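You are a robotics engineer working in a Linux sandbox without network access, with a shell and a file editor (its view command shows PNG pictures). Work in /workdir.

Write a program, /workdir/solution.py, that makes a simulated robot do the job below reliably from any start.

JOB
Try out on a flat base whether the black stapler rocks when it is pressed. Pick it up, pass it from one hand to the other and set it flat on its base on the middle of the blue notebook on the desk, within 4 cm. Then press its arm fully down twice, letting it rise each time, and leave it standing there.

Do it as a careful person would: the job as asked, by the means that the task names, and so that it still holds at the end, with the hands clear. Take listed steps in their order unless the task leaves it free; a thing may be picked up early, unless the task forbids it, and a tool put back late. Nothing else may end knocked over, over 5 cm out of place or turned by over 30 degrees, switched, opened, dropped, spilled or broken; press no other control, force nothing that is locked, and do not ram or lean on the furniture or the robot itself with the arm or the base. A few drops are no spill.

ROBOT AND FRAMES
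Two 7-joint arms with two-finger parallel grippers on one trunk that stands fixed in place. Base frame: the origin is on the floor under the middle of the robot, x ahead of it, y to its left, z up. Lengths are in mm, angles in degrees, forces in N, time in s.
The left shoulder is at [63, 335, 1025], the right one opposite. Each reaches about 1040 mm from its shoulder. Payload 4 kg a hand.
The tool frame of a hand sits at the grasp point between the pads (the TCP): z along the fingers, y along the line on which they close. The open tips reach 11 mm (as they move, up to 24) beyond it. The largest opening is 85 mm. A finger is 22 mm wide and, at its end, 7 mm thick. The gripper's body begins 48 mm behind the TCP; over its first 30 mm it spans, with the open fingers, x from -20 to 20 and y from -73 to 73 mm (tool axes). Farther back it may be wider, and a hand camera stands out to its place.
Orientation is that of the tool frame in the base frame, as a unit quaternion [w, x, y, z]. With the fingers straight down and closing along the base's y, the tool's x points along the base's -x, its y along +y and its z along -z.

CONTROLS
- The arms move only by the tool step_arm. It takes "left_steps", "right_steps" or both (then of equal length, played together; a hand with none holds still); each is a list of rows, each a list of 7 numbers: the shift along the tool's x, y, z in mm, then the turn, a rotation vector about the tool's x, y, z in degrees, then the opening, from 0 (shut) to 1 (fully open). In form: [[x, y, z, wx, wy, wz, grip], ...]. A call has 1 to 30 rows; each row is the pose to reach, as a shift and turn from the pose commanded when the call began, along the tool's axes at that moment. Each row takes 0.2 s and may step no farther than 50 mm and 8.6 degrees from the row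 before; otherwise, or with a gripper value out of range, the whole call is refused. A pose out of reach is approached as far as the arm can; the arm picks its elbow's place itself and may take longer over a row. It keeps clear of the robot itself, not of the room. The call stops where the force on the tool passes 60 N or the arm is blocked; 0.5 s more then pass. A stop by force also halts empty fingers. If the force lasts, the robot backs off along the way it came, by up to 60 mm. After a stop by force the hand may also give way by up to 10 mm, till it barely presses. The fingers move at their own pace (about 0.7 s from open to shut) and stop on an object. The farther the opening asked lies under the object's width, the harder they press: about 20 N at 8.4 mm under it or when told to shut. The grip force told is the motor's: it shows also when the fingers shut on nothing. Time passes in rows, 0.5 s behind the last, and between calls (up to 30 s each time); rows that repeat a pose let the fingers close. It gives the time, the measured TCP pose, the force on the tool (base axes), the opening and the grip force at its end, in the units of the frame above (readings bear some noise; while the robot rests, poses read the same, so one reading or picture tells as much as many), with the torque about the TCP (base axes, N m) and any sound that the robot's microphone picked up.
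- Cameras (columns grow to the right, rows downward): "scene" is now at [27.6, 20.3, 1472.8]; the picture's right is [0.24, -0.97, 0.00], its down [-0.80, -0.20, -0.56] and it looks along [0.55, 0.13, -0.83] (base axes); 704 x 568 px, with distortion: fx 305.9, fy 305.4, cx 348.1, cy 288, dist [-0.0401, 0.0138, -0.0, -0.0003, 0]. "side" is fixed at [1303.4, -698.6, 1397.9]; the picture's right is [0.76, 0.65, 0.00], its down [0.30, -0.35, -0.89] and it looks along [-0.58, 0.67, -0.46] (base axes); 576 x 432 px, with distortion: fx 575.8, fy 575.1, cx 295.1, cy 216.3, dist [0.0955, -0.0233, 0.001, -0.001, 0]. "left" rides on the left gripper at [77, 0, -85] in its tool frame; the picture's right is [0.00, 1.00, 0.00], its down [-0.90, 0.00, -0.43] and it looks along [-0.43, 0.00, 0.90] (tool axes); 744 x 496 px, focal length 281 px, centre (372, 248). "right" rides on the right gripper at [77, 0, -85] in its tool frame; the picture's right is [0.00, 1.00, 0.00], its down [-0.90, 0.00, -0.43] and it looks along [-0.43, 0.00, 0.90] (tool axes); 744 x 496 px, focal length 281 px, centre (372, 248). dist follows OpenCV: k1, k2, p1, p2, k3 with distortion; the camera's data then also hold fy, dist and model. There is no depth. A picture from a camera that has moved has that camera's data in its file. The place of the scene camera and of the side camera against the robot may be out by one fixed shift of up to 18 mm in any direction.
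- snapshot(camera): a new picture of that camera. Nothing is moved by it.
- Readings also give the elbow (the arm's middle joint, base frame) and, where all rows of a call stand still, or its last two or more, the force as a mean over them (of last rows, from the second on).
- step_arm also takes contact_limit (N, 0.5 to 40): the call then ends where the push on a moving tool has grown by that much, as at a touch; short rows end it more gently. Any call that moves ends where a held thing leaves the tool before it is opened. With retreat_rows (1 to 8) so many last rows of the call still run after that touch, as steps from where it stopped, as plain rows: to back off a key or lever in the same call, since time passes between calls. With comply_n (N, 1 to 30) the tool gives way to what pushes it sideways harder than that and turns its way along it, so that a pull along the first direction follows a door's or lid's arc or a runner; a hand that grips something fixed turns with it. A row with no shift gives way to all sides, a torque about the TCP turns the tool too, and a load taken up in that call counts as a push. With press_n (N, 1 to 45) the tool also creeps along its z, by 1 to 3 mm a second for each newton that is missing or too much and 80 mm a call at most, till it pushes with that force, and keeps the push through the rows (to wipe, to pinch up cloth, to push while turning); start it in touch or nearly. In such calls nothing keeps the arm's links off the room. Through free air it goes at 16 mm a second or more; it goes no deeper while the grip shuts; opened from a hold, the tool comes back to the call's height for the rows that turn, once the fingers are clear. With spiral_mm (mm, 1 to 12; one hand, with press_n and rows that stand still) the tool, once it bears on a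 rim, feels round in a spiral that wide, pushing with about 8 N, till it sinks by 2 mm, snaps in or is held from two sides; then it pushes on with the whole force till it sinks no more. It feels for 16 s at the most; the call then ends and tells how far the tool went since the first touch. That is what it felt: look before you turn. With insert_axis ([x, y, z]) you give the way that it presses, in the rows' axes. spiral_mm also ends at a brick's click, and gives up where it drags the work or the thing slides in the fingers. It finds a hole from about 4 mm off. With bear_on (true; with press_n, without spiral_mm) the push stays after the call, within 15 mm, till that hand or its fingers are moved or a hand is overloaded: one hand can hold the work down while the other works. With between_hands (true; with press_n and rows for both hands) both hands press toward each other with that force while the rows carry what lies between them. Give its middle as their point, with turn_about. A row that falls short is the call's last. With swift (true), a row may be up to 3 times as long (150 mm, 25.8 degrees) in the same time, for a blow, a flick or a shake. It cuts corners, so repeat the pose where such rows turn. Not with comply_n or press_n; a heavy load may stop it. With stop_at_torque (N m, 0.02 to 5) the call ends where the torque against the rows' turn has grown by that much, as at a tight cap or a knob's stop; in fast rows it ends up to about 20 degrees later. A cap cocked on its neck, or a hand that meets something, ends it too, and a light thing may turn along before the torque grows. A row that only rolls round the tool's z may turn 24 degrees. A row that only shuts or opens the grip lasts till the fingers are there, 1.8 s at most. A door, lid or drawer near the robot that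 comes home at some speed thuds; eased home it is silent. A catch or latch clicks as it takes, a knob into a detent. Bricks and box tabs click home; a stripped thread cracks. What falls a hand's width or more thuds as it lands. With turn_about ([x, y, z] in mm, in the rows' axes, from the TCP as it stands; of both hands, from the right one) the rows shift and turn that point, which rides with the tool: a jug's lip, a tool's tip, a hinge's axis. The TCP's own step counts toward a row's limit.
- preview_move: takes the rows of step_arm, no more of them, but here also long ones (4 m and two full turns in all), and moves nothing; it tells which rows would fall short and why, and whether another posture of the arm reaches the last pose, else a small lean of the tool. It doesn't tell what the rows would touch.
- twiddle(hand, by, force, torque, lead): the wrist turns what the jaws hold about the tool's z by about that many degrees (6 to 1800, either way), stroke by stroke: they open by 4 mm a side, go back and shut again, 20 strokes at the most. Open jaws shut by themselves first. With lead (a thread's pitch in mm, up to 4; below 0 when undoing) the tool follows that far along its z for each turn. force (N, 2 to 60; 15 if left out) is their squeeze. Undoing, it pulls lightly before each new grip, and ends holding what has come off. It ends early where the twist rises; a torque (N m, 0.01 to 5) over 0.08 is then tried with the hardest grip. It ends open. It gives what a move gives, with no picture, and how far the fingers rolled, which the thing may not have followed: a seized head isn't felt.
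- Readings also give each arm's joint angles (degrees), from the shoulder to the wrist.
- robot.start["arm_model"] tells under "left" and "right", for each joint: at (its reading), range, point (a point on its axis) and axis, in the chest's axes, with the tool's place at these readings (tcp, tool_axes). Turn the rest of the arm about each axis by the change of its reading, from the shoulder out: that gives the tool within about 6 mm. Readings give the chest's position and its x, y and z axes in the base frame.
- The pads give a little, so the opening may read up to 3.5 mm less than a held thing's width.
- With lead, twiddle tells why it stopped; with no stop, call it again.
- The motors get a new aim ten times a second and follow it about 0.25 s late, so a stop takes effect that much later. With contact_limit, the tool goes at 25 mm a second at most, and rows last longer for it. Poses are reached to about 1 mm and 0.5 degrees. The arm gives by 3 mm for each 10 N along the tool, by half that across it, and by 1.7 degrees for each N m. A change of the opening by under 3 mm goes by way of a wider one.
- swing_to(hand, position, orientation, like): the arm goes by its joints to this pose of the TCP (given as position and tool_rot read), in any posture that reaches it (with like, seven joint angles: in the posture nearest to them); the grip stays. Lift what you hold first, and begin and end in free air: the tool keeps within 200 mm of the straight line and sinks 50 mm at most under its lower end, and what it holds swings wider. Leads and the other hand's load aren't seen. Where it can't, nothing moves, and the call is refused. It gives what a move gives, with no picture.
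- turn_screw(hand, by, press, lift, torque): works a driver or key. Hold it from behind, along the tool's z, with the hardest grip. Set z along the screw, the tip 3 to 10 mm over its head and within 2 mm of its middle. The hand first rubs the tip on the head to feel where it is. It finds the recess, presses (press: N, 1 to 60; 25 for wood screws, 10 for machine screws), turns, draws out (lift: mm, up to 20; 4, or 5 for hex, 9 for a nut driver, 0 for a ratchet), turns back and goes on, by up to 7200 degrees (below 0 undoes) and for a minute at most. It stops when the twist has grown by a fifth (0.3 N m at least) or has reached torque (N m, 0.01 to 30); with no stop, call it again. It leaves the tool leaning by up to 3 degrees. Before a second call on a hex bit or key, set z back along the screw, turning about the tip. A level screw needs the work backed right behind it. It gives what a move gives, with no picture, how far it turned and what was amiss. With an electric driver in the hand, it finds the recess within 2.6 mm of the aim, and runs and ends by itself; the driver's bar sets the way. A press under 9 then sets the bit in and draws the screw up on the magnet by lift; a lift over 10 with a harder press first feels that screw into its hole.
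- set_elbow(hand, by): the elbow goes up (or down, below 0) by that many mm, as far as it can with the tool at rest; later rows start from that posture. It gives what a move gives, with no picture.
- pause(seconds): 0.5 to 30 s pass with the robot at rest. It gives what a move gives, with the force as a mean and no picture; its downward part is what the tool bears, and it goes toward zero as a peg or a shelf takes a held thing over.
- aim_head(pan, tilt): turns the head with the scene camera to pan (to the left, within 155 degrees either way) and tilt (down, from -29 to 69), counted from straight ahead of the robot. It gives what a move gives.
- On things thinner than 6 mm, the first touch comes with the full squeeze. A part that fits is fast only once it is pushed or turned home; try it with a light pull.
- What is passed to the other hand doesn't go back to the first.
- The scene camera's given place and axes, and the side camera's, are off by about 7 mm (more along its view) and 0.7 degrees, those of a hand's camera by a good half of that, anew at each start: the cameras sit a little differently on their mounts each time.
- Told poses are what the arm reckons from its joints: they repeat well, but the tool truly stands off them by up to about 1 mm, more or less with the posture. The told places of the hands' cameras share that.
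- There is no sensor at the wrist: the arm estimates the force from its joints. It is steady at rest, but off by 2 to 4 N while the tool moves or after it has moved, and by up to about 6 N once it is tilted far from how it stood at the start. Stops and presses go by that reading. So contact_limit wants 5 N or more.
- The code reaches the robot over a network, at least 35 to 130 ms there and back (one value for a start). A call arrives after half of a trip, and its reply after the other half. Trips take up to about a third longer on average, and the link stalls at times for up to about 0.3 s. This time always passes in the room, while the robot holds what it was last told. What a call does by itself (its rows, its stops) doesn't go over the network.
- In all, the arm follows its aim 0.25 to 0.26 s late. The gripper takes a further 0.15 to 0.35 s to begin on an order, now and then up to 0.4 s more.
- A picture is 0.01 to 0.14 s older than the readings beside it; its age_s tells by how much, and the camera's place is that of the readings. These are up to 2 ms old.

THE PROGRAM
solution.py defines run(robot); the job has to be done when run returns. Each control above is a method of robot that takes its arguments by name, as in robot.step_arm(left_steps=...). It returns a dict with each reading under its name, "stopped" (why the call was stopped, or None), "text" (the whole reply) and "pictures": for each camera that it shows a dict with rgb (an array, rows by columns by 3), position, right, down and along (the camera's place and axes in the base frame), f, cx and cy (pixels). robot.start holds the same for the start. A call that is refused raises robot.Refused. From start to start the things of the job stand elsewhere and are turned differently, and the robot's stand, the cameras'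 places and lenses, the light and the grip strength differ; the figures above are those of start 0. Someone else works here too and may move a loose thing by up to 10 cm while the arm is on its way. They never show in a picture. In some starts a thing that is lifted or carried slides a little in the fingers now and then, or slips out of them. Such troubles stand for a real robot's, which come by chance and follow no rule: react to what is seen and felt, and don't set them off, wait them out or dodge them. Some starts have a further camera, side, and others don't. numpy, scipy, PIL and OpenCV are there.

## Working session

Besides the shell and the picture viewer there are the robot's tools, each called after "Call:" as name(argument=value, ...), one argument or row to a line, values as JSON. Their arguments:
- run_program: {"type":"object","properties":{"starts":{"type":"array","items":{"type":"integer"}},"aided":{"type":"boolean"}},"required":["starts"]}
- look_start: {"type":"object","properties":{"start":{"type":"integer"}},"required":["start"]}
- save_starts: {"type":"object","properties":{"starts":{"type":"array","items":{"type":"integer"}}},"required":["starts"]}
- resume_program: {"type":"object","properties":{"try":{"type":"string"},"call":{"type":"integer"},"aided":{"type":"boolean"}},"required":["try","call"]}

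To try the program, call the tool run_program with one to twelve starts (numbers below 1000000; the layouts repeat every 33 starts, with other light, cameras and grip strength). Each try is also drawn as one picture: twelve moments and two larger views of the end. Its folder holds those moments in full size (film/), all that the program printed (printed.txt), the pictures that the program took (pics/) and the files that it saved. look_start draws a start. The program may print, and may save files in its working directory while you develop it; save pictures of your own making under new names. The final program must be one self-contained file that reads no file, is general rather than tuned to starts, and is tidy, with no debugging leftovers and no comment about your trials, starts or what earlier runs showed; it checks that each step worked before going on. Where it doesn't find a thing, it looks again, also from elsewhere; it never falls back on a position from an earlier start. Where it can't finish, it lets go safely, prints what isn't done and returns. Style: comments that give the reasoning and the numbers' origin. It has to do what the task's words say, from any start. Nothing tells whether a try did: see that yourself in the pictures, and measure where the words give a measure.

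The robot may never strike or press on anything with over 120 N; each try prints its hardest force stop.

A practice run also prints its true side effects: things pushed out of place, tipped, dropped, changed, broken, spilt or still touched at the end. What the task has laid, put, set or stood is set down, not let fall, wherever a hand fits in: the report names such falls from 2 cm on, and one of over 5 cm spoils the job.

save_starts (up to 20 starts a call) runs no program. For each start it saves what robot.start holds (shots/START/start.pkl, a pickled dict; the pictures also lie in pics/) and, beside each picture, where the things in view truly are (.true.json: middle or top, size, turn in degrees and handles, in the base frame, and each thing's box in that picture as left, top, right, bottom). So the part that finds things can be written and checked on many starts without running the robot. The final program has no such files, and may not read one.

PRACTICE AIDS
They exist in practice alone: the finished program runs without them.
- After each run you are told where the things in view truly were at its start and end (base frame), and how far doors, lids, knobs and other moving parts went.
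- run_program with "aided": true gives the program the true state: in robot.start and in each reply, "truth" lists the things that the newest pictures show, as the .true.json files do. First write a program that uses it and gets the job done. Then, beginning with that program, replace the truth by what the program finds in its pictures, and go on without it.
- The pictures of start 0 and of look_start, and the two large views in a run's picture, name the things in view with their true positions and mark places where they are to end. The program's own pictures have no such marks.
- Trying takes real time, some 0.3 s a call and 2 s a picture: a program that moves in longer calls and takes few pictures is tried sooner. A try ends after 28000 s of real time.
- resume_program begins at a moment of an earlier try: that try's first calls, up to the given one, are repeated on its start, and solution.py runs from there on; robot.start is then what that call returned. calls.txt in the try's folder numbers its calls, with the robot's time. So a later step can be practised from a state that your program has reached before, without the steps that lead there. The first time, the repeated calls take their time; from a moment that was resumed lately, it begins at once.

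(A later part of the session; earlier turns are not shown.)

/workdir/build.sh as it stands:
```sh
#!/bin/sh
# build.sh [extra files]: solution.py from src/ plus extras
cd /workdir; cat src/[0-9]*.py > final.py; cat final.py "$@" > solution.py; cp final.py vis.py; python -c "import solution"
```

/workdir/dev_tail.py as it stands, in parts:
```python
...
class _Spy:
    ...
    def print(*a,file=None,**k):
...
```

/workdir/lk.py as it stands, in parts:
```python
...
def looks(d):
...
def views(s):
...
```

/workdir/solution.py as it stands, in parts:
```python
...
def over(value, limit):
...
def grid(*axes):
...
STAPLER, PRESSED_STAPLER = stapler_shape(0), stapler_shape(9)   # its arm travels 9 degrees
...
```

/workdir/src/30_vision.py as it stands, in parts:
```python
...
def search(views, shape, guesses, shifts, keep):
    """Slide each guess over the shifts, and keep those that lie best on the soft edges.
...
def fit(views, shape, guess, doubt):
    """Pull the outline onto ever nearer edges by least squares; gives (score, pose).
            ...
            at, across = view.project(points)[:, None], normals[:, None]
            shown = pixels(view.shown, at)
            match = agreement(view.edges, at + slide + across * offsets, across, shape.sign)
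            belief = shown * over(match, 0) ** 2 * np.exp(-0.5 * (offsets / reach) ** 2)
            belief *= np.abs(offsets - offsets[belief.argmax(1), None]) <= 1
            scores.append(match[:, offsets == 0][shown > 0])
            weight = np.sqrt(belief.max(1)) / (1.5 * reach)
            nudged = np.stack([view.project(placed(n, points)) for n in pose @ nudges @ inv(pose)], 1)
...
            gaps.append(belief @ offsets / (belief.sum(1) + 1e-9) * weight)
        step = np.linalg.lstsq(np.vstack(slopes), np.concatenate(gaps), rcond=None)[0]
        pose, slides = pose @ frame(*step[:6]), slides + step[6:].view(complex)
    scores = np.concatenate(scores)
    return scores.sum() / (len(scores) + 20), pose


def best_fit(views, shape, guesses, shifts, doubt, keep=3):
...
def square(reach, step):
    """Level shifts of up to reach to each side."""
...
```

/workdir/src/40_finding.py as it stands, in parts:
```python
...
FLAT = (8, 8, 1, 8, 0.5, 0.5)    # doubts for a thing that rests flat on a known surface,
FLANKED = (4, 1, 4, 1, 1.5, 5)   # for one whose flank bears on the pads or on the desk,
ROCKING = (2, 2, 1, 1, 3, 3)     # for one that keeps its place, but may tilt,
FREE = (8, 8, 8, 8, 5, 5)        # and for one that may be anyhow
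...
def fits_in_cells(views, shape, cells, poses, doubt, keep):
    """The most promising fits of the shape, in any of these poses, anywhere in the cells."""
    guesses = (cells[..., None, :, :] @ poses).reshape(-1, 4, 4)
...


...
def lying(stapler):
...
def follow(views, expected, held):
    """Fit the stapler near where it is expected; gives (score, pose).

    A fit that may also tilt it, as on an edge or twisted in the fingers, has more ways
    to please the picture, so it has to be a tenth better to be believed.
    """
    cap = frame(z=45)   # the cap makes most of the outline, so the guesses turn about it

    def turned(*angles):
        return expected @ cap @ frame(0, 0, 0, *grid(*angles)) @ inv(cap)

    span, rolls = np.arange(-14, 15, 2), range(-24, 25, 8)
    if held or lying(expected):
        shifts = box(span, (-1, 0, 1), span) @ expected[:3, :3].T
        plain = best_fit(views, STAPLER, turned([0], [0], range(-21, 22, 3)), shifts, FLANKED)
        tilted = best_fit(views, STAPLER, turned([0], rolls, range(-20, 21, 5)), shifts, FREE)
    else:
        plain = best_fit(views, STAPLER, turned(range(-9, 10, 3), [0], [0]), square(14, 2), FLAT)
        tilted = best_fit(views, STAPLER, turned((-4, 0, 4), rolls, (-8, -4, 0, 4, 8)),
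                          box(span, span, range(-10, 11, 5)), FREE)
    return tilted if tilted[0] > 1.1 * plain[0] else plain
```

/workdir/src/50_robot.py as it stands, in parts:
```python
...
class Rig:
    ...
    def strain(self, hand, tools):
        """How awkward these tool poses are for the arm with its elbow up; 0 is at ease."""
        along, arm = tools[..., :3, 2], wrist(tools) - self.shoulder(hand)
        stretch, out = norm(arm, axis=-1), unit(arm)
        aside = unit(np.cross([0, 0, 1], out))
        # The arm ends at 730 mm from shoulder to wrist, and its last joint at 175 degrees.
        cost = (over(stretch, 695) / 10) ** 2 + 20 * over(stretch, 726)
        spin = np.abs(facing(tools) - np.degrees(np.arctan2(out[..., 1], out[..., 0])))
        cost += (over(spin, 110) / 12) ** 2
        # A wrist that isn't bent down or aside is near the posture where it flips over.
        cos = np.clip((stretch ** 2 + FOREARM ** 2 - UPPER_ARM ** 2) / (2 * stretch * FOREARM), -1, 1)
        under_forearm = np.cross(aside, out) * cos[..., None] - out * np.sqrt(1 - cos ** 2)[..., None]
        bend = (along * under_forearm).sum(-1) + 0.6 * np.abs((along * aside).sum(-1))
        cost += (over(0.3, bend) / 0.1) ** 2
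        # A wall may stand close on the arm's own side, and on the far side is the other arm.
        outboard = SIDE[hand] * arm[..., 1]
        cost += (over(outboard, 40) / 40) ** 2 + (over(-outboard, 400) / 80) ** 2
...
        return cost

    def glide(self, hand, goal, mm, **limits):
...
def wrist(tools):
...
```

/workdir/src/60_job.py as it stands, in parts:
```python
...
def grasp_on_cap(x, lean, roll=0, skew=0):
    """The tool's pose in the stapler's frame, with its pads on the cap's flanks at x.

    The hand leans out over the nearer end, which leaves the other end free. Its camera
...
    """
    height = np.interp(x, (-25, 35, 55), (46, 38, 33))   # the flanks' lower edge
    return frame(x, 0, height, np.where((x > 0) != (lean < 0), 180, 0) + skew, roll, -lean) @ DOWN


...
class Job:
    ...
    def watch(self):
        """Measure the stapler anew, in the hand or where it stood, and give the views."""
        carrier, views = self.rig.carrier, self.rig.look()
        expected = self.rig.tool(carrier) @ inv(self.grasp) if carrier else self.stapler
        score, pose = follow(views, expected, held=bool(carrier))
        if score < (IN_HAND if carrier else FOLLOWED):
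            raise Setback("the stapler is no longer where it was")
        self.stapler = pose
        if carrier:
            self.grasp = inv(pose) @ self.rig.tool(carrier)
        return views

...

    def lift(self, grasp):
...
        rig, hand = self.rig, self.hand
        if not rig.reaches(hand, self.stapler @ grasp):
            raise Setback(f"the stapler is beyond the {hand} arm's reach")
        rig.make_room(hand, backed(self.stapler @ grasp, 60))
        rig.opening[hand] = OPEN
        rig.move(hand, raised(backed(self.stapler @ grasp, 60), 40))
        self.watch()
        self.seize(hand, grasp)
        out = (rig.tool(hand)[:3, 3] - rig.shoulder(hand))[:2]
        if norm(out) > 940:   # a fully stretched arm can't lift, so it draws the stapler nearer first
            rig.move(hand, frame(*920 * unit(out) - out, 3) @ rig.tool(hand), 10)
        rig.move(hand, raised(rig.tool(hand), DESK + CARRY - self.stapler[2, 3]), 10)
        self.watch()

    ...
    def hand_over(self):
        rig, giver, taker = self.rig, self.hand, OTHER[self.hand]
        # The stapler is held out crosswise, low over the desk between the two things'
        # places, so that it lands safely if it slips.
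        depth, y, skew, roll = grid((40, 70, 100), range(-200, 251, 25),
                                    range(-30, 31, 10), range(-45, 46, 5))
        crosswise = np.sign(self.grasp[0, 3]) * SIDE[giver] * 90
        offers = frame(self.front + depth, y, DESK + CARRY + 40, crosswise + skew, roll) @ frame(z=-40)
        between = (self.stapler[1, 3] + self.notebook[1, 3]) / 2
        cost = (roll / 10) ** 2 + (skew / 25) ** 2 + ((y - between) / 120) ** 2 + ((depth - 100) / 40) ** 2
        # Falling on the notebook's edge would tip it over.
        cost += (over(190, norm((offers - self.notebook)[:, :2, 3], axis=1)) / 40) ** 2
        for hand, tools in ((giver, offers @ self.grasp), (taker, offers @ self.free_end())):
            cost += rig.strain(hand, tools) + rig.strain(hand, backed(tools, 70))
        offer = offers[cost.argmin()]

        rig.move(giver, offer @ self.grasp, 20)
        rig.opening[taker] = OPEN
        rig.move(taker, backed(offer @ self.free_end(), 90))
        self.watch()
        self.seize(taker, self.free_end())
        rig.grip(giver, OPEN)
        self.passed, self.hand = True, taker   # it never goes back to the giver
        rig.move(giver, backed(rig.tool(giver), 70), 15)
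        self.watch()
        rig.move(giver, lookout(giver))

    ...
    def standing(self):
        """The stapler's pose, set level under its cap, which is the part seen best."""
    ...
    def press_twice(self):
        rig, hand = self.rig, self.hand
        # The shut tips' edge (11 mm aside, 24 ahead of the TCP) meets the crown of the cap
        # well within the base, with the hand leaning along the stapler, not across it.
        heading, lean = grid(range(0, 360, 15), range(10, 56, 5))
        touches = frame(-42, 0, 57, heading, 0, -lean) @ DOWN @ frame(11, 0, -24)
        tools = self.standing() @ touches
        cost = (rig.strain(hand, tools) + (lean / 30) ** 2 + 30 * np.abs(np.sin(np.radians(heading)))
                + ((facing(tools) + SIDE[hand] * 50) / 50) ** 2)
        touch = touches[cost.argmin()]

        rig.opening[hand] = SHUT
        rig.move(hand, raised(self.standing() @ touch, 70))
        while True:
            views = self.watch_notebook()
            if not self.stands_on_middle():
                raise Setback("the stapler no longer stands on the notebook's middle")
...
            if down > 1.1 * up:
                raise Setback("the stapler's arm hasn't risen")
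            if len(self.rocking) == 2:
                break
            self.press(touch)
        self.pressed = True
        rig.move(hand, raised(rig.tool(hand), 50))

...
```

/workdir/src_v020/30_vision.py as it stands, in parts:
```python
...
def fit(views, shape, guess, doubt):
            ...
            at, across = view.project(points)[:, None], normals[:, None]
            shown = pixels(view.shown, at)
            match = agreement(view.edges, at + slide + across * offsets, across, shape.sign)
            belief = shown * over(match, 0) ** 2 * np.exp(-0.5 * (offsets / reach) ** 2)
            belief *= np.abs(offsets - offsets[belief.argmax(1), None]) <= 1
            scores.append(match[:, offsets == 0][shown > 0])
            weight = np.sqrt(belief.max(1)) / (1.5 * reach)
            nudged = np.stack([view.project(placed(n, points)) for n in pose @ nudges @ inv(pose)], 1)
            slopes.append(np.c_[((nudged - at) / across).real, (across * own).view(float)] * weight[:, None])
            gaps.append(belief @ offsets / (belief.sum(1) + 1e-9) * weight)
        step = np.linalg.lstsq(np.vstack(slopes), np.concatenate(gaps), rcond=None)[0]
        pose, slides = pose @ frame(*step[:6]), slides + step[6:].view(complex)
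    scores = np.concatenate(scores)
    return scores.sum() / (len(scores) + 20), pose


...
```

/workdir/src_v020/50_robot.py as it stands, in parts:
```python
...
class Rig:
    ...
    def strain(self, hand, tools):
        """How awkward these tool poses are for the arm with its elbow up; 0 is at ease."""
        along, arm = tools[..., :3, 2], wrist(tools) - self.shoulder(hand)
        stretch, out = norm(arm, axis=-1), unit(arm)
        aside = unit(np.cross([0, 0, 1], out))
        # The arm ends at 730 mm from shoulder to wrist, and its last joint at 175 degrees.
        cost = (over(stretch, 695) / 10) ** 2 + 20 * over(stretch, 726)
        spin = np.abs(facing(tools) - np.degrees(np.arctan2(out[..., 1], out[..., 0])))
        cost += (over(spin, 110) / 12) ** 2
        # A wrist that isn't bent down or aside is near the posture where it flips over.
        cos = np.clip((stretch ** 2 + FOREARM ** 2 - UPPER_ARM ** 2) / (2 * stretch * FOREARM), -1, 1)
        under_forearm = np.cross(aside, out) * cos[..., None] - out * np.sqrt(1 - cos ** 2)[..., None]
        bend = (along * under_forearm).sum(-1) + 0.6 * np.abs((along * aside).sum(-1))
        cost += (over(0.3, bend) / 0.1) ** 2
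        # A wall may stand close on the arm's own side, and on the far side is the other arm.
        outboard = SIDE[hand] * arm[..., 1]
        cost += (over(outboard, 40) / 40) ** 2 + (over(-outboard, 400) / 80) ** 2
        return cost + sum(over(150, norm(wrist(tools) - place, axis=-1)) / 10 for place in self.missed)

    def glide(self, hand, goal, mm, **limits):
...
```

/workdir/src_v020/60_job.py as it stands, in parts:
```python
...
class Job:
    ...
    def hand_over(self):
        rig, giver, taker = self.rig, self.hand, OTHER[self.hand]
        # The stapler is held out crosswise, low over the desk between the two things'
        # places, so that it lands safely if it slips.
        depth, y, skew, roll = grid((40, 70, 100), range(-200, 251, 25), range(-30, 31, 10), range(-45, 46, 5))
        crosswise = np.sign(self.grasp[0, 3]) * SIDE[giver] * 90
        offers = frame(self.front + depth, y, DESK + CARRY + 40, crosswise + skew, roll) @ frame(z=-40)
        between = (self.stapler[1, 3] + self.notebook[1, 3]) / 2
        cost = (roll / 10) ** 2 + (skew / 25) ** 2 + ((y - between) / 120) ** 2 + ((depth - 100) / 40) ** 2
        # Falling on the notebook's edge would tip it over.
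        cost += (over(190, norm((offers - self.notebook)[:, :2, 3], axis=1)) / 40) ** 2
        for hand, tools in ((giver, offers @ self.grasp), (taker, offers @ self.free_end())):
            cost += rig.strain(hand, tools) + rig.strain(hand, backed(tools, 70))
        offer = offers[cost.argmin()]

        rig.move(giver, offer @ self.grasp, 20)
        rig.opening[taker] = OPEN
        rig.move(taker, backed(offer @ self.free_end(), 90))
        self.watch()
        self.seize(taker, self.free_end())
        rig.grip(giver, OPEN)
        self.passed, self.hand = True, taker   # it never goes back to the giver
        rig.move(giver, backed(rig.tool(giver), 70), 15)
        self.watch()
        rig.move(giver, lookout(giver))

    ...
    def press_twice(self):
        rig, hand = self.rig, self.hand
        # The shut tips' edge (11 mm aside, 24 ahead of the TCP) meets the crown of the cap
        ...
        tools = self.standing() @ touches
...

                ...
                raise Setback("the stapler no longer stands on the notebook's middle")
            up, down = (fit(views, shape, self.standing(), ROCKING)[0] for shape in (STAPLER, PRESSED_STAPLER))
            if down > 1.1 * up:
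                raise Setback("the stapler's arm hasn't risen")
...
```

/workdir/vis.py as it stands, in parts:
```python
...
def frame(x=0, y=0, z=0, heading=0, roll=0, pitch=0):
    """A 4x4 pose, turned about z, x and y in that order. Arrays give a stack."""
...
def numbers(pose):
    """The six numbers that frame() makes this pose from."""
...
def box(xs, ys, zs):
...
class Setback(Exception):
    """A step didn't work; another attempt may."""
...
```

```bash
cd /workdir && awk 'length>105{print FNR": "$0}' solution.py && python3 - <<'E'
def sub(f,a,b):
    t=open(f).read(); assert t.count(a)==1,(f,a,t.count(a)); open(f,'w').write(t.replace(a,b))
sub('src/30_vision.py','''            slopes.append(np.c_[((nudged - at) / across).real, (across * own).view(float)] * weight[:, None])
''','''            by_pose, by_slide = ((nudged - at) / across).real, (across * own).view(float)
            slopes.append(np.c_[by_pose, by_slide] * weight[:, None])
''')
sub('src/40_finding.py','''    return [fit(views, shape, pose, doubt) for pose in search(views, shape, guesses, square(100, 5), keep)]
''','''    promising = search(views, shape, guesses, square(100, 5), keep)
    return [fit(views, shape, pose, doubt) for pose in promising]
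''')
sub('src/50_robot.py','''        return cost + sum(over(150, norm(wrist(tools) - place, axis=-1)) / 10 for place in self.missed)
''','''        for place in self.missed:   # so that the next attempt goes another way
            cost += over(150, norm(wrist(tools) - place, axis=-1)) / 10
        return cost
''')
f='src/60_job.py'
sub(f,'''grid((40, 70, 100), range(-200, 251, 25), range(-30, 31, 10), range(-45, 46, 5))''','''grid((40, 70, 100), range(-200, 251, 25),
                                    range(-30, 31, 10), range(-45, 46, 5))''')
sub(f,'''            up, down = (fit(views, shape, self.standing(), ROCKING)[0] for shape in (STAPLER, PRESSED_STAPLER))
''','''            up, _ = fit(views, STAPLER, self.standing(), ROCKING)
            down, _ = fit(views, PRESSED_STAPLER, self.standing(), ROCKING)
''')
sub(f,'''    faces the stapler's middle, or away from it where lean is negative.
''','''    faces the stapler's middle, or away from it where lean is negative. roll tips the hand
    to a side, and skew turns it about the upright.
''')
sub(f,'''    def lift(self, grasp):
''','''    def lift(self, grasp):
        """Come down to the stapler, looking on the way as it may be moved, and take it up."""
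''')
E
./build.sh dev_tail.py && python3 -c "import final" && rm -rf src_v026 && cp -r src src_v026
```

```text
283:             slopes.append(np.c_[((nudged - at) / across).real, (across * own).view(float)] * weight[:, None])
330:     return [fit(views, shape, pose, doubt) for pose in search(views, shape, guesses, square(100, 5), keep)]
463:             rows = [[*(step * (k + 1) / count).tolist(), self.opening[hand] / WIDE] for k in range(count)]
706:         cost = rig.strain(hand, raised(self.stapler @ grasps, 100)) + rig.strain(hand, raised(goals, 100))
732:         depth, y, skew, roll = grid((40, 70, 100), range(-200, 251, 25), range(-30, 31, 10), range(-45, 46, 5))
736:         cost = (roll / 10) ** 2 + (skew / 25) ** 2 + ((y - between) / 120) ** 2 + ((depth - 100) / 40) ** 2
840:             up, down = (fit(views, shape, self.standing(), ROCKING)[0] for shape in (STAPLER, PRESSED_STAPLER))
```

Call:
run_program(
  starts=[396,397,398,399,400,401,402,403,404,405,406],
)

```text
start 396: the program ran to its end; ended at 159 s after 92 calls; force stops 0; side effects: none; picture: runs/026_start396/film.png
truly, at the start (base frame, mm): stapler middle [727.0, 353.0, 776.0], turned 57.0 degrees; notebook middle [773.0, 1.0, 766.0], turned 106.0 degrees; stapler arm middle [728.0, 354.0, 801.0], turned to -0.0 degrees (shut 0.0, open 9.0)
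truly, at the end (base frame, mm): stapler middle [774.0, 6.0, 789.0], turned -119.0 degrees; notebook middle [773.0, 1.0, 766.0], turned 106.0 degrees; stapler arm middle [773.0, 5.0, 814.0], turned to -0.0 degrees (shut 0.0, open 9.0)
truly, parts that move: stapler arm turns from 0 (shut) to 9 (open) degrees: -0 at the start, -0 to 9 on the way, -0 at the end; front wheel turns from 0 (shut) to 360 (open) degrees: 0 at the start, 0 to 0 on the way, 0 at the end; rear wheel turns from 0 (shut) to 360 (open) degrees: 0 at the start, 0 to 0 on the way, 0 at the end
Done: the stapler stands 8 mm from the notebook's middle, and wasn't seen to rock when pressed.
elbow 403 low scores [0.42, 0.44, 0.45]

start 397: the program ran to its end; ended at 206 s after 122 calls; force stops 0; side effects: none; picture: runs/026_start397/film.png
truly, at the start (base frame, mm): stapler middle [638.0, 358.0, 776.0], turned -41.0 degrees; notebook middle [694.0, -18.0, 766.0], turned 158.0 degrees; stapler arm middle [639.0, 357.0, 801.0], turned to -0.0 degrees (shut 0.0, open 9.0); rear wheel middle [843.0, 410.0, 766.0], turned to 0.0 degrees (shut 0.0, open 360.0); toy car middle [850.0, 390.0, 773.0], turned -70.0 degrees
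truly, at the end (base frame, mm): stapler middle [692.0, -13.0, 789.0], turned -115.0 degrees; notebook middle [694.0, -18.0, 766.0], turned 158.0 degrees; stapler arm middle [691.0, -14.0, 814.0], turned to -0.0 degrees (shut 0.0, open 9.0)
truly, parts that move: stapler arm turns from 0 (shut) to 9 (open) degrees: -0 at the start, -0 to 9 on the way, -0 at the end; rear wheel turns from 0 (shut) to 360 (open) degrees: 0 at the start, 0 to 0 on the way, 0 at the end; front wheel turns from 0 (shut) to 360 (open) degrees: 0 at the start, 0 to 0 on the way, 0 at the end
Setback: the stapler slipped out of the fingers.
Setback: the stapler is no longer where it was.
Done: the stapler stands 6 mm from the notebook's middle, and wasn't seen to rock when pressed.
elbow 408 low scores [0.25, 0.42, 0.53]

start 398: the program ran to its end; ended at 151 s after 91 calls; force stops 0; side effects: none; picture: runs/026_start398/film.png
truly, at the start (base frame, mm): stapler middle [801.0, 286.0, 776.0], turned -109.0 degrees; notebook middle [797.0, -351.0, 766.0], turned 53.0 degrees; stapler arm middle [801.0, 285.0, 801.0], turned to -0.0 degrees (shut 0.0, open 9.0)
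truly, at the end (base frame, mm): stapler middle [802.0, -348.0, 789.0], turned 29.0 degrees; notebook middle [797.0, -351.0, 766.0], turned 53.0 degrees; stapler arm middle [803.0, -347.0, 814.0], turned to -0.0 degrees (shut 0.0, open 9.0)
truly, parts that move: stapler arm turns from 0 (shut) to 9 (open) degrees: -0 at the start, -0 to 9 on the way, -0 at the end; rear wheel turns from 0 (shut) to 360 (open) degrees: 0 at the start, 0 to 0 on the way, 0 at the end; front wheel turns from 0 (shut) to 360 (open) degrees: 0 at the start, 0 to 0 on the way, 0 at the end
Done: the stapler stands 6 mm from the notebook's middle, and wasn't seen to rock when pressed.
elbow 489 low scores [0.39, 0.4, 0.45]

start 399: the program ran to its end; ended at 136 s after 86 calls; force stops 0; side effects: none; picture: runs/026_start399/film.png
truly, at the start (base frame, mm): stapler middle [727.0, 124.0, 776.0], turned -60.0 degrees; notebook middle [714.0, -235.0, 766.0], turned -51.0 degrees; stapler arm middle [728.0, 123.0, 801.0], turned to -0.0 degrees (shut 0.0, open 9.0)
truly, at the end (base frame, mm): stapler middle [719.0, -234.0, 789.0], turned -135.0 degrees; notebook middle [714.0, -235.0, 766.0], turned -51.0 degrees; stapler arm middle [718.0, -235.0, 814.0], turned to -0.0 degrees (shut 0.0, open 9.0)
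truly, parts that move: stapler arm turns from 0 (shut) to 9 (open) degrees: -0 at the start, -0 to 9 on the way, -0 at the end; front wheel turns from 0 (shut) to 360 (open) degrees: 0 at the start, 0 to 0 on the way, 0 at the end; rear wheel turns from 0 (shut) to 360 (open) degrees: 0 at the start, 0 to 0 on the way, 0 at the end
Done: the stapler stands 6 mm from the notebook's middle, and wasn't seen to rock when pressed.
elbow 436 low scores [0.54, 0.55, 0.58]

start 400: the program ran to its end; ended at 146 s after 91 calls; force stops 0; side effects: none; picture: runs/026_start400/film.png
truly, at the start (base frame, mm): stapler middle [811.0, 39.0, 776.0], turned 19.0 degrees; notebook middle [776.0, -207.0, 766.0], turned 103.0 degrees; stapler arm middle [812.0, 39.0, 801.0], turned to -0.0 degrees (shut 0.0, open 9.0)
truly, at the end (base frame, mm): stapler middle [775.0, -204.0, 789.0], turned -135.0 degrees; notebook middle [776.0, -207.0, 766.0], turned 103.0 degrees; stapler arm middle [774.0, -205.0, 814.0], turned to -0.0 degrees (shut 0.0, open 9.0)
truly, parts that move: stapler arm turns from 0 (shut) to 9 (open) degrees: -0 at the start, -0 to 9 on the way, -0 at the end; front wheel turns from 0 (shut) to 360 (open) degrees: 0 at the start, 0 to 0 on the way, 0 at the end; rear wheel turns from 0 (shut) to 360 (open) degrees: 0 at the start, 0 to 0 on the way, 0 at the end
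Done: the stapler stands 2 mm from the notebook's middle, and wasn't seen to rock when pressed.
elbow 408 low scores [0.54, 0.55, 0.56]

start 401: the program ran to its end; ended at 142 s after 86 calls; force stops 0; side effects: none; picture: runs/026_start401/film.png
truly, at the start (base frame, mm): stapler middle [668.0, 156.0, 776.0], turned -159.0 degrees; notebook middle [834.0, -126.0, 766.0], turned 178.0 degrees; stapler arm middle [667.0, 155.0, 801.0], turned to -0.0 degrees (shut 0.0, open 9.0)
truly, at the end (base frame, mm): stapler middle [833.0, -123.0, 789.0], turned 55.0 degrees; notebook middle [834.0, -126.0, 766.0], turned 178.0 degrees; stapler arm middle [834.0, -121.0, 814.0], turned to -0.0 degrees (shut 0.0, open 9.0)
truly, parts that move: stapler arm turns from 0 (shut) to 9 (open) degrees: -0 at the start, -0 to 9 on the way, -0 at the end; front wheel turns from 0 (shut) to 360 (open) degrees: 0 at the start, 0 to 0 on the way, 0 at the end; rear wheel turns from 0 (shut) to 360 (open) degrees: 0 at the start, 0 to 0 on the way, 0 at the end; right hutch drawer slides from 0 (shut) to 150 (open) mm: 0 at the start, 0 to 0 on the way, 0 at the end; radio volume knob turns from 0 (shut) to 270 (open) degrees: 0 at the start, 0 to 0 on the way, 0 at the end
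Done: the stapler stands 3 mm from the notebook's middle, and wasn't seen to rock when pressed.
elbow 378 low scores [0.52, 0.54, 0.56]

start 402: the program ran to its end; ended at 134 s after 86 calls; force stops 0; side effects: none; picture: runs/026_start402/film.png
truly, at the start (base frame, mm): stapler middle [811.0, 201.0, 776.0], turned 92.0 degrees; notebook middle [765.0, -177.0, 766.0], turned -3.0 degrees; stapler arm middle [811.0, 202.0, 801.0], turned to -0.0 degrees (shut 0.0, open 9.0)
truly, at the end (base frame, mm): stapler middle [769.0, -175.0, 789.0], turned 50.0 degrees; notebook middle [765.0, -177.0, 766.0], turned -3.0 degrees; stapler arm middle [770.0, -174.0, 814.0], turned to -0.0 degrees (shut 0.0, open 9.0)
truly, parts that move: stapler arm turns from 0 (shut) to 9 (open) degrees: -0 at the start, -0 to 9 on the way, -0 at the end; rear wheel turns from 0 (shut) to 360 (open) degrees: 0 at the start, 0 to 0 on the way, 0 at the end; front wheel turns from 0 (shut) to 360 (open) degrees: 0 at the start, 0 to 0 on the way, 0 at the end
Done: the stapler stands 2 mm from the notebook's middle, and wasn't seen to rock when pressed.
elbow 461 low scores [0.5, 0.51, 0.53]

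start 403: the program ran to its end; ended at 133 s after 84 calls; force stops 0; side effects: none; picture: runs/026_start403/film.png
truly, at the start (base frame, mm): stapler middle [772.0, 114.0, 776.0], turned 144.0 degrees; notebook middle [674.0, -184.0, 766.0], turned 20.0 degrees; stapler arm middle [771.0, 115.0, 801.0], turned to -0.0 degrees (shut 0.0, open 9.0)
truly, at the end (base frame, mm): stapler middle [680.0, -181.0, 789.0], turned 50.0 degrees; notebook middle [674.0, -184.0, 766.0], turned 20.0 degrees; stapler arm middle [681.0, -180.0, 814.0], turned to -0.0 degrees (shut 0.0, open 9.0)
truly, parts that move: stapler arm turns from 0 (shut) to 9 (open) degrees: -0 at the start, -0 to 9 on the way, -0 at the end; rear wheel turns from 0 (shut) to 360 (open) degrees: 0 at the start, 0 to 0 on the way, 0 at the end; front wheel turns from 0 (shut) to 360 (open) degrees: 0 at the start, 0 to 0 on the way, 0 at the end
Done: the stapler stands 4 mm from the notebook's middle, and wasn't seen to rock when pressed.
elbow 411 low scores [0.54, 0.56, 0.57]

start 404: the program ran to its end; ended at 135 s after 87 calls; force stops 0; side effects: none; picture: runs/026_start404/film.png
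truly, at the start (base frame, mm): stapler middle [545.0, 176.0, 776.0], turned 7.0 degrees; notebook middle [828.0, -157.0, 766.0], turned -93.0 degrees; stapler arm middle [546.0, 176.0, 801.0], turned to -0.0 degrees (shut 0.0, open 9.0); tumbler middle [730.0, -370.0, 806.0], turned -90.0 degrees; eraser middle [685.0, 60.0, 766.0], turned -60.0 degrees; toy car middle [700.0, 290.0, 773.0], turned -70.0 degrees; pencil middle [760.0, -10.0, 764.0], turned -8.0 degrees; rear wheel middle [693.0, 310.0, 766.0], turned to 0.0 degrees (shut 0.0, open 360.0); front wheel middle [707.0, 270.0, 766.0], turned to 0.0 degrees (shut 0.0, open 360.0); coin middle [700.0, 150.0, 761.0], turned -90.0 degrees; lid middle [830.0, -470.0, 970.0], turned -90.0 degrees
truly, at the end (base frame, mm): stapler middle [829.0, -159.0, 789.0], turned 40.0 degrees; notebook middle [828.0, -157.0, 766.0], turned -93.0 degrees; stapler arm middle [830.0, -158.0, 814.0], turned to -0.0 degrees (shut 0.0, open 9.0); toy car middle [700.0, 290.0, 773.0], turned -70.0 degrees; rear wheel middle [693.0, 310.0, 766.0], turned to 0.0 degrees (shut 0.0, open 360.0); front wheel middle [707.0, 270.0, 766.0], turned to 0.0 degrees (shut 0.0, open 360.0); tumbler middle [730.0, -370.0, 806.0], turned -90.0 degrees; coin middle [700.0, 150.0, 761.0], turned -90.0 degrees; lid middle [830.0, -470.0, 970.0], turned -90.0 degrees; eraser middle [685.0, 60.0, 766.0], turned -60.0 degrees
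truly, parts that move: stapler arm turns from 0 (shut) to 9 (open) degrees: -0 at the start, -0 to 9 on the way, -0 at the end; rear wheel turns from 0 (shut) to 360 (open) degrees: 0 at the start, 0 to 0 on the way, 0 at the end; front wheel turns from 0 (shut) to 360 (open) degrees: 0 at the start, 0 to 0 on the way, 0 at the end; right hutch drawer slides from 0 (shut) to 150 (open) mm: 0 at the start, 0 to 0 on the way, 0 at the end; radio volume knob turns from 0 (shut) to 270 (open) degrees: 0 at the start, 0 to 0 on the way, 0 at the end; radio tuning knob turns from 0 (shut) to 270 (open) degrees: 0 at the start, 0 to 0 on the way, 0 at the end
Done: the stapler stands 8 mm from the notebook's middle, and wasn't seen to rock when pressed.
elbow 396 low scores [0.48, 0.49, 0.53]

start 405: the program ran to its end; ended at 278 s after 179 calls; force stops 0; side effects: none; picture: runs/026_start405/film.png
truly, at the start (base frame, mm): stapler middle [597.0, -72.0, 776.0], turned 72.0 degrees; notebook middle [827.0, -154.0, 766.0], turned 94.0 degrees; stapler arm middle [597.0, -71.0, 801.0], turned to -0.0 degrees (shut 0.0, open 9.0)
truly, at the end (base frame, mm): stapler middle [829.0, -148.0, 789.0], turned 49.0 degrees; notebook middle [827.0, -154.0, 766.0], turned 94.0 degrees; stapler arm middle [829.0, -147.0, 814.0], turned to -0.0 degrees (shut 0.0, open 9.0)
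truly, parts that move: stapler arm turns from 0 (shut) to 9 (open) degrees: -0 at the start, -0 to 9 on the way, -0 at the end; front wheel turns from 0 (shut) to 360 (open) degrees: 0 at the start, 0 to 0 on the way, 0 at the end; rear wheel turns from 0 (shut) to 360 (open) degrees: 0 at the start, 0 to 0 on the way, 0 at the end; right hutch drawer slides from 0 (shut) to 150 (open) mm: 0 at the start, 0 to 0 on the way, 0 at the end; radio volume knob turns from 0 (shut) to 270 (open) degrees: 0 at the start, 0 to 0 on the way, 0 at the end
Setback: the stapler slipped out of the fingers.
Setback: the stapler slipped out of the fingers.
Setback: the fingers got no hold of the stapler.
Done: the stapler stands 8 mm from the notebook's middle, and wasn't seen to rock when pressed.
elbow 388 low scores [0.23, 0.23, 0.24]

start 406: the program ran to its end; ended at 135 s after 87 calls; force stops 0; side effects: none; picture: runs/026_start406/film.png
truly, at the start (base frame, mm): stapler middle [734.0, 149.0, 776.0], turned -18.0 degrees; notebook middle [823.0, -121.0, 766.0], turned 88.0 degrees; stapler arm middle [735.0, 148.0, 801.0], turned to -0.0 degrees (shut 0.0, open 9.0)
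truly, at the end (base frame, mm): stapler middle [826.0, -115.0, 789.0], turned -120.0 degrees; notebook middle [823.0, -121.0, 766.0], turned 88.0 degrees; stapler arm middle [825.0, -116.0, 814.0], turned to -0.0 degrees (shut 0.0, open 9.0)
truly, parts that move: stapler arm turns from 0 (shut) to 9 (open) degrees: -0 at the start, -0 to 9 on the way, -0 at the end; rear wheel turns from 0 (shut) to 360 (open) degrees: 0 at the start, 0 to 0 on the way, 0 at the end; front wheel turns from 0 (shut) to 360 (open) degrees: 0 at the start, 0 to 0 on the way, 0 at the end; right hutch drawer slides from 0 (shut) to 150 (open) mm: 0 at the start, 0 to 0 on the way, 0 at the end
Done: the stapler stands 8 mm from the notebook's middle, and wasn't seen to rock when pressed.
elbow 424 low scores [0.48, 0.49, 0.49]
```

```bash
cd /workdir; cat runs/026_start405/log.txt | awk '/== survey/{s=1} /find_stapler|== pick/{s=0} !s{print}' | sed -e 's/| j [^|]*| e [-0-9]* [-0-9]* [-0-9]*//' | cut -c1-120 | grep -B32 -A14 "no hold"; python3 -c "
import pickle
L=pickle.load(open('runs/026_start405/looks.pkl','rb'))
print([(i,s['tag'], round(s['found'][0],2)) for i,s in enumerate(L) if 'found' in s and s['found'][0]<.4])"
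```

```text
== back_off
91 step_ l 630 -30 861 -99 0 -40 | F -2 0 -2 w 75.5   
92 step_ l 637 8 927 -99 0 -40 | F -4 1 -1 w 75.5   
   find_stapler [625.2, -71.8, 760.6, 80.6, -0.0, -0.1]
== pick_up
112 step_ l 526 174 1029 -41 0 -38 | F -3 3 -1 w 75.2   
114 step_ l 581 87 956 -71 0 -40 | F -4 1 -1 w 75.2   
116 step_ l 639 2 884 -99 0 -40 | F -2 0 -2 w 75.2   
   follow 0.63 [624.4, -74.1, 760.9, 80.3, 0.0, -0.2] d [-2.4, 0.4, 0.3, -0.3, 0.0, -0.1]
117 step_ l 636 0 846 -99 0 -40 | F -3 1 -2 w 75.2   
   follow 0.34 [634.7, -47.7, 761.3, 79.1, 0.3, -0.3] d [27.8, -5.8, 0.4, -1.2, 0.2, -0.1]
121 step_ l 642 -13 799 -101 0 -40 | F -3 0 -2 w 75.2   
   follow 0.28 [638.2, -37.9, 766.6, 76.9, 3.0, -9.0] d [10.2, -1.6, 5.2, -2.2, 2.7, -8.6]
122 step_ l 647 -9 809 -103 -3 -31 | F 0 -1 -2 w 75.2   
   follow 0.28 [639.9, -33.0, 766.2, 77.0, 2.9, -8.9] d [5.1, -0.5, -1.1, 0.1, -0.0, 0.0]
125 step_ l 647 -9 809 -103 -3 -31 | F -1 0 -2 w 35.5   
126 step_ l 647 -9 868 -103 -3 -31 | F -2 1 -3 w 36.0   
   follow 0.24 [647.9, -19.9, 816.4, 77.5, -4.3, -9.1] d [13.1, -5.6, -10.8, 1.4, -7.1, -0.2]
== hand_over
129 step_ l 662 -6 875 -92 -7 -40 | F -3 1 -4 w 36.0   
131 step_ r 534 -224 1042 38 0 -43 | F 0 3 -3 w 75.2   
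132 step_ r 597 -188 985 64 0 -47 | F -1 2 -3 w 75.2   
134 step_ r 661 -151 926 90 0 -52 | F 0 2 -2 w 75.2   
   follow 0.27 [660.5, -4.5, 818.5, 90.3, -0.4, -8.5] d [20.6, 0.5, -6.3, 0.3, -0.3, -8.6]
136 step_ r 661 -118 886 90 -1 -61 | F 0 3 -2 w 75.2   
   follow 0.23 [661.6, -19.0, 823.2, 90.0, -0.3, -1.2] d [-13.7, -1.0, 6.7, -0.3, 0.1, 7.3]
139 step_ r 661 -74 868 90 0 -54 | F 0 1 -2 w 75.2   
   follow 0.23 [662.7, -11.2, 819.9, 90.3, -1.1, 2.4] d [7.3, -0.9, -3.4, 0.3, -0.8, 3.6]
141 step_ r 662 -64 868 90 -1 -49 | F 0 2 -1 w 75.2   
   follow 0.29 [661.6, 9.4, 813.2, 90.4, -1.1, -1.4] d [21.3, 1.0, -5.8, 0.1, -0.0, -3.9]
144 step_ r 660 -46 858 90 -1 -53 | F 0 3 -2 w 75.2   
   follow 0.51 [657.5, 6.5, 823.8, 90.3, 4.9, 9.6] d [-2.7, 3.8, 10.8, -0.2, 6.0, 11.0]
Setback: the fingers got no hold of the stapler.
== back_off
146 step_ r 660 -47 858 90 -1 -53 | F 0 3 -2 w 75.2   
148 step_ r 660 -95 914 90 -1 -53 | F 0 2 -1 w 75.2   
154 step_ l 662 -8 823 -92 -7 -40 | F -4 0 2 w 35.5   
156 step_ l 661 -8 823 -92 -7 -40 | F -4 1 -1 w 74.8   
158 step_ l 665 7 925 -92 -7 -40 | F -3 1 -2 w 74.8   
   find_stapler [658.5, 10.0, 760.9, 90.9, 0.1, -0.1]
== pick_up
185 step_ l 533 201 1028 -38 0 -38 | F -2 3 -1 w 74.8   
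188 step_ l 595 144 957 -63 0 -39 | F -1 2 -2 w 74.8   
189 step_ l 657 84 884 -89 0 -40 | F -3 1 -2 w 74.8   
   follow 0.61 [657.6, 6.7, 761.1, 91.0, 0.2, -0.2] d [-3.3, 1.0, 0.2, 0.1, 0.1, -0.1]
191 step_ l 656 81 846 -89 0 -40 | F -3 1 0 w 74.8   
   follow 0.59 [657.8, 6.8, 761.1, 90.9, 0.3, -0.3] d [0.1, -0.2, -0.0, -0.1, 0.1, -0.1]
[(11, 'pick_up', np.float32(0.34)), (12, 'pick_up', np.float32(0.28)), (13, 'pick_up', np.float32(0.28)), (14, 'pick_up', np.float32(0.24)), (15, 'hand_over', np.float32(0.27)), (16, 'hand_over', np.float32(0.23)), (17, 'hand_over', np.float32(0.23)), (18, 'hand_over', np.float32(0.29))]
```

```bash
cd /workdir && python3 - <<'E'
def sub(f,a,b):
    t=open(f).read(); assert t.count(a)==1,(f,a,t.count(a)); open(f,'w').write(t.replace(a,b))
f='src/40_finding.py'
sub(f,'''    span, rolls = np.arange(-14, 15, 2), range(-24, 25, 8)
    if held or lying(expected):
        shifts = box(span, (-1, 0, 1), span) @ expected[:3, :3].T
        plain = best_fit(views, STAPLER, turned([0], [0], range(-21, 22, 3)), shifts, FLANKED)
        tilted = best_fit(views, STAPLER, turned([0], rolls, range(-20, 21, 5)), shifts, FREE)
    else:
        plain = best_fit(views, STAPLER, turned(range(-9, 10, 3), [0], [0]), square(14, 2), FLAT)
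        tilted = best_fit(views, STAPLER, turned((-4, 0, 4), rolls, (-8, -4, 0, 4, 8)),
                          box(span, span, range(-10, 11, 5)), FREE)
''','''    # The flanks match even where it has moved lengthwise, so that way is searched farther.
    lengthwise, span, rolls = range(-100, 101, 2), range(-14, 15, 2), range(-24, 25, 8)
    if held or lying(expected):
        plain = tried((lengthwise, (-1, 0, 1), span), ([0], [0], range(-21, 22, 3)), FLANKED)
        tilted = tried((span, (-1, 0, 1), span), ([0], rolls, range(-20, 21, 5)), FREE)
    else:
        plain = tried((lengthwise, span, [0]), (range(-9, 10, 3), [0], [0]), FLAT)
        tilted = tried((span, span, range(-10, 11, 5)), ((-4, 0, 4), rolls, range(-8, 9, 4)), FREE)
''')
sub(f,'''    def turned(*angles):
        return expected @ cap @ frame(0, 0, 0, *grid(*angles)) @ inv(cap)
''','''    def tried(shifts, turns, doubt):
        guesses = expected @ cap @ frame(0, 0, 0, *grid(*turns)) @ inv(cap)
        return best_fit(views, STAPLER, guesses, box(*shifts) @ expected[:3, :3].T, doubt)
''')
E
./build.sh dev_tail.py; cat > t17.py <<'E'
from lk import *
import time,sys
from multiprocessing import Pool
def job(r):
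    out=[]; L=looks(r); prev=None
    for i,s in enumerate(L):
        if 'found' not in s: continue
        p,prev=prev,s['found'][0]
        if s['tag']=='survey' or s['pics']['right']['file'] is None: continue
        V=views(s); t=time.time(); sc,T=follow(V,s['expected'],s['held']); dt=time.time()-t
        out.append((r[5:],i,s['tag'],s['held'],round(float(s['found'][0]),2),round(float(sc),2),numbers(inv(s['found'][1])@T),dt,s['found'][0]/p))
    return out
if __name__=='__main__':
    R=sorted(sum((glob.glob('runs/'+a) for a in sys.argv[1:]),[])); A_=[]
    with Pool(2) as p:
        for o in p.imap(job,R):
            for x in o:
                A_.append(x)
                if norm(x[6][:3])>3.5 or abs(x[5]-x[4])>.04: print(*x[:7],flush=True)
    print(len(A_),np.mean([x[7] for x in A_]),np.max([x[7] for x in A_]),'ratios free',np.sort([100*x[8] for x in A_ if not x[3]])[:8])
E
OMP_NUM_THREADS=1 timeout 570 python3 t17.py '026_*' '021_start2*' '020_start239'
```

```text
021_start249 3 pick_up False 0.22 0.41 [-53.8  -6.7  -1.8   3.5  -7.4  -0.6]
021_start255 2 pick_up False 0.19 0.2 [ 2.8  3.5 -0.6  4.1  4.   2.1]
026_start397 3 pick_up False 0.42 0.44 [ 5.3  0.1 -1.2  0.1 -0.1  0.4]
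026_start397 6 pick_up False 0.25 0.25 [-6.4 19.  -5.2 -4.5  6.3 -8.3]
026_start400 10 set_on_notebook False 0.58 0.64 [-0.7  1.6  1.3 -0.5  2.8  0.7]
026_start405 11 pick_up False 0.34 0.47 [10.4 -0.  -0.6  0.1  0.1  0.2]
026_start405 12 pick_up False 0.28 0.5 [ 50.4  -1.7 -12.7   2.3  -2.4   8.8]
026_start405 13 pick_up False 0.28 0.37 [54.3  3.4  0.4  4.8 -0.1 -0.1]
026_start405 14 pick_up True 0.24 0.43 [28.2  5.4 -1.4 -0.9  6.8 15.8]
026_start405 15 hand_over True 0.27 0.45 [11.5  0.5  4.5 -0.   1.4 18.6]
026_start405 16 hand_over True 0.23 0.44 [24.8  2.2  0.9  0.7  1.5 11.4]
026_start405 17 hand_over True 0.23 0.43 [18.2  2.6  3.7 -0.3  3.4  6.5]
026_start405 18 hand_over True 0.29 0.33 [-1.7  0.4  8.1 -0.2  0.9  8.8]
305 0.7052528819099801 1.3331632614135742 ratios free [31.5 43.8 52.  55.  72.6 74.  75.1 77.2]
```

```bash
cd /workdir && python3 - <<'E'
def sub(f,a,b):
    t=open(f).read(); assert t.count(a)==1,(f,a,t.count(a)); open(f,'w').write(t.replace(a,b))
sub('src/60_job.py','''            raise Setback("the stapler is no longer where it was")
        self.stapler = pose
''','''            raise Setback("the stapler is no longer where it was")
        if not carrier and norm((pose - expected)[:2, 3]) > 20:   # more than the open fingers allow for
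            raise Setback("the stapler has moved")
        self.stapler = pose
''')
E
./build.sh dev_tail.py; python3 - <<'E'
import pickle,glob,numpy as np
d=[]
for r in glob.glob('runs/02[016]_*')+glob.glob('runs/01[78]_*'):
    for s in pickle.load(open(r+'/looks.pkl','rb')):
        if 'found' in s and not s['held'] and s['tag']!='survey' and s['found'][0]>.35: d.append((round(float(np.linalg.norm((s['found'][1]-s['expected'])[:2,3])),1),r[5:],s['tag']))
print(len(d),sorted(d)[-6:])
E
```

```text
442 [(6.4, '026_start397', 'pick_up'), (6.8, '020_start230', 'pick_up'), (6.8, '026_start397', 'pick_up'), (7.2, '020_start221', 'press_twice'), (7.6, '020_start230', 'pick_up'), (13.7, '021_start249', 'pick_up')]
```

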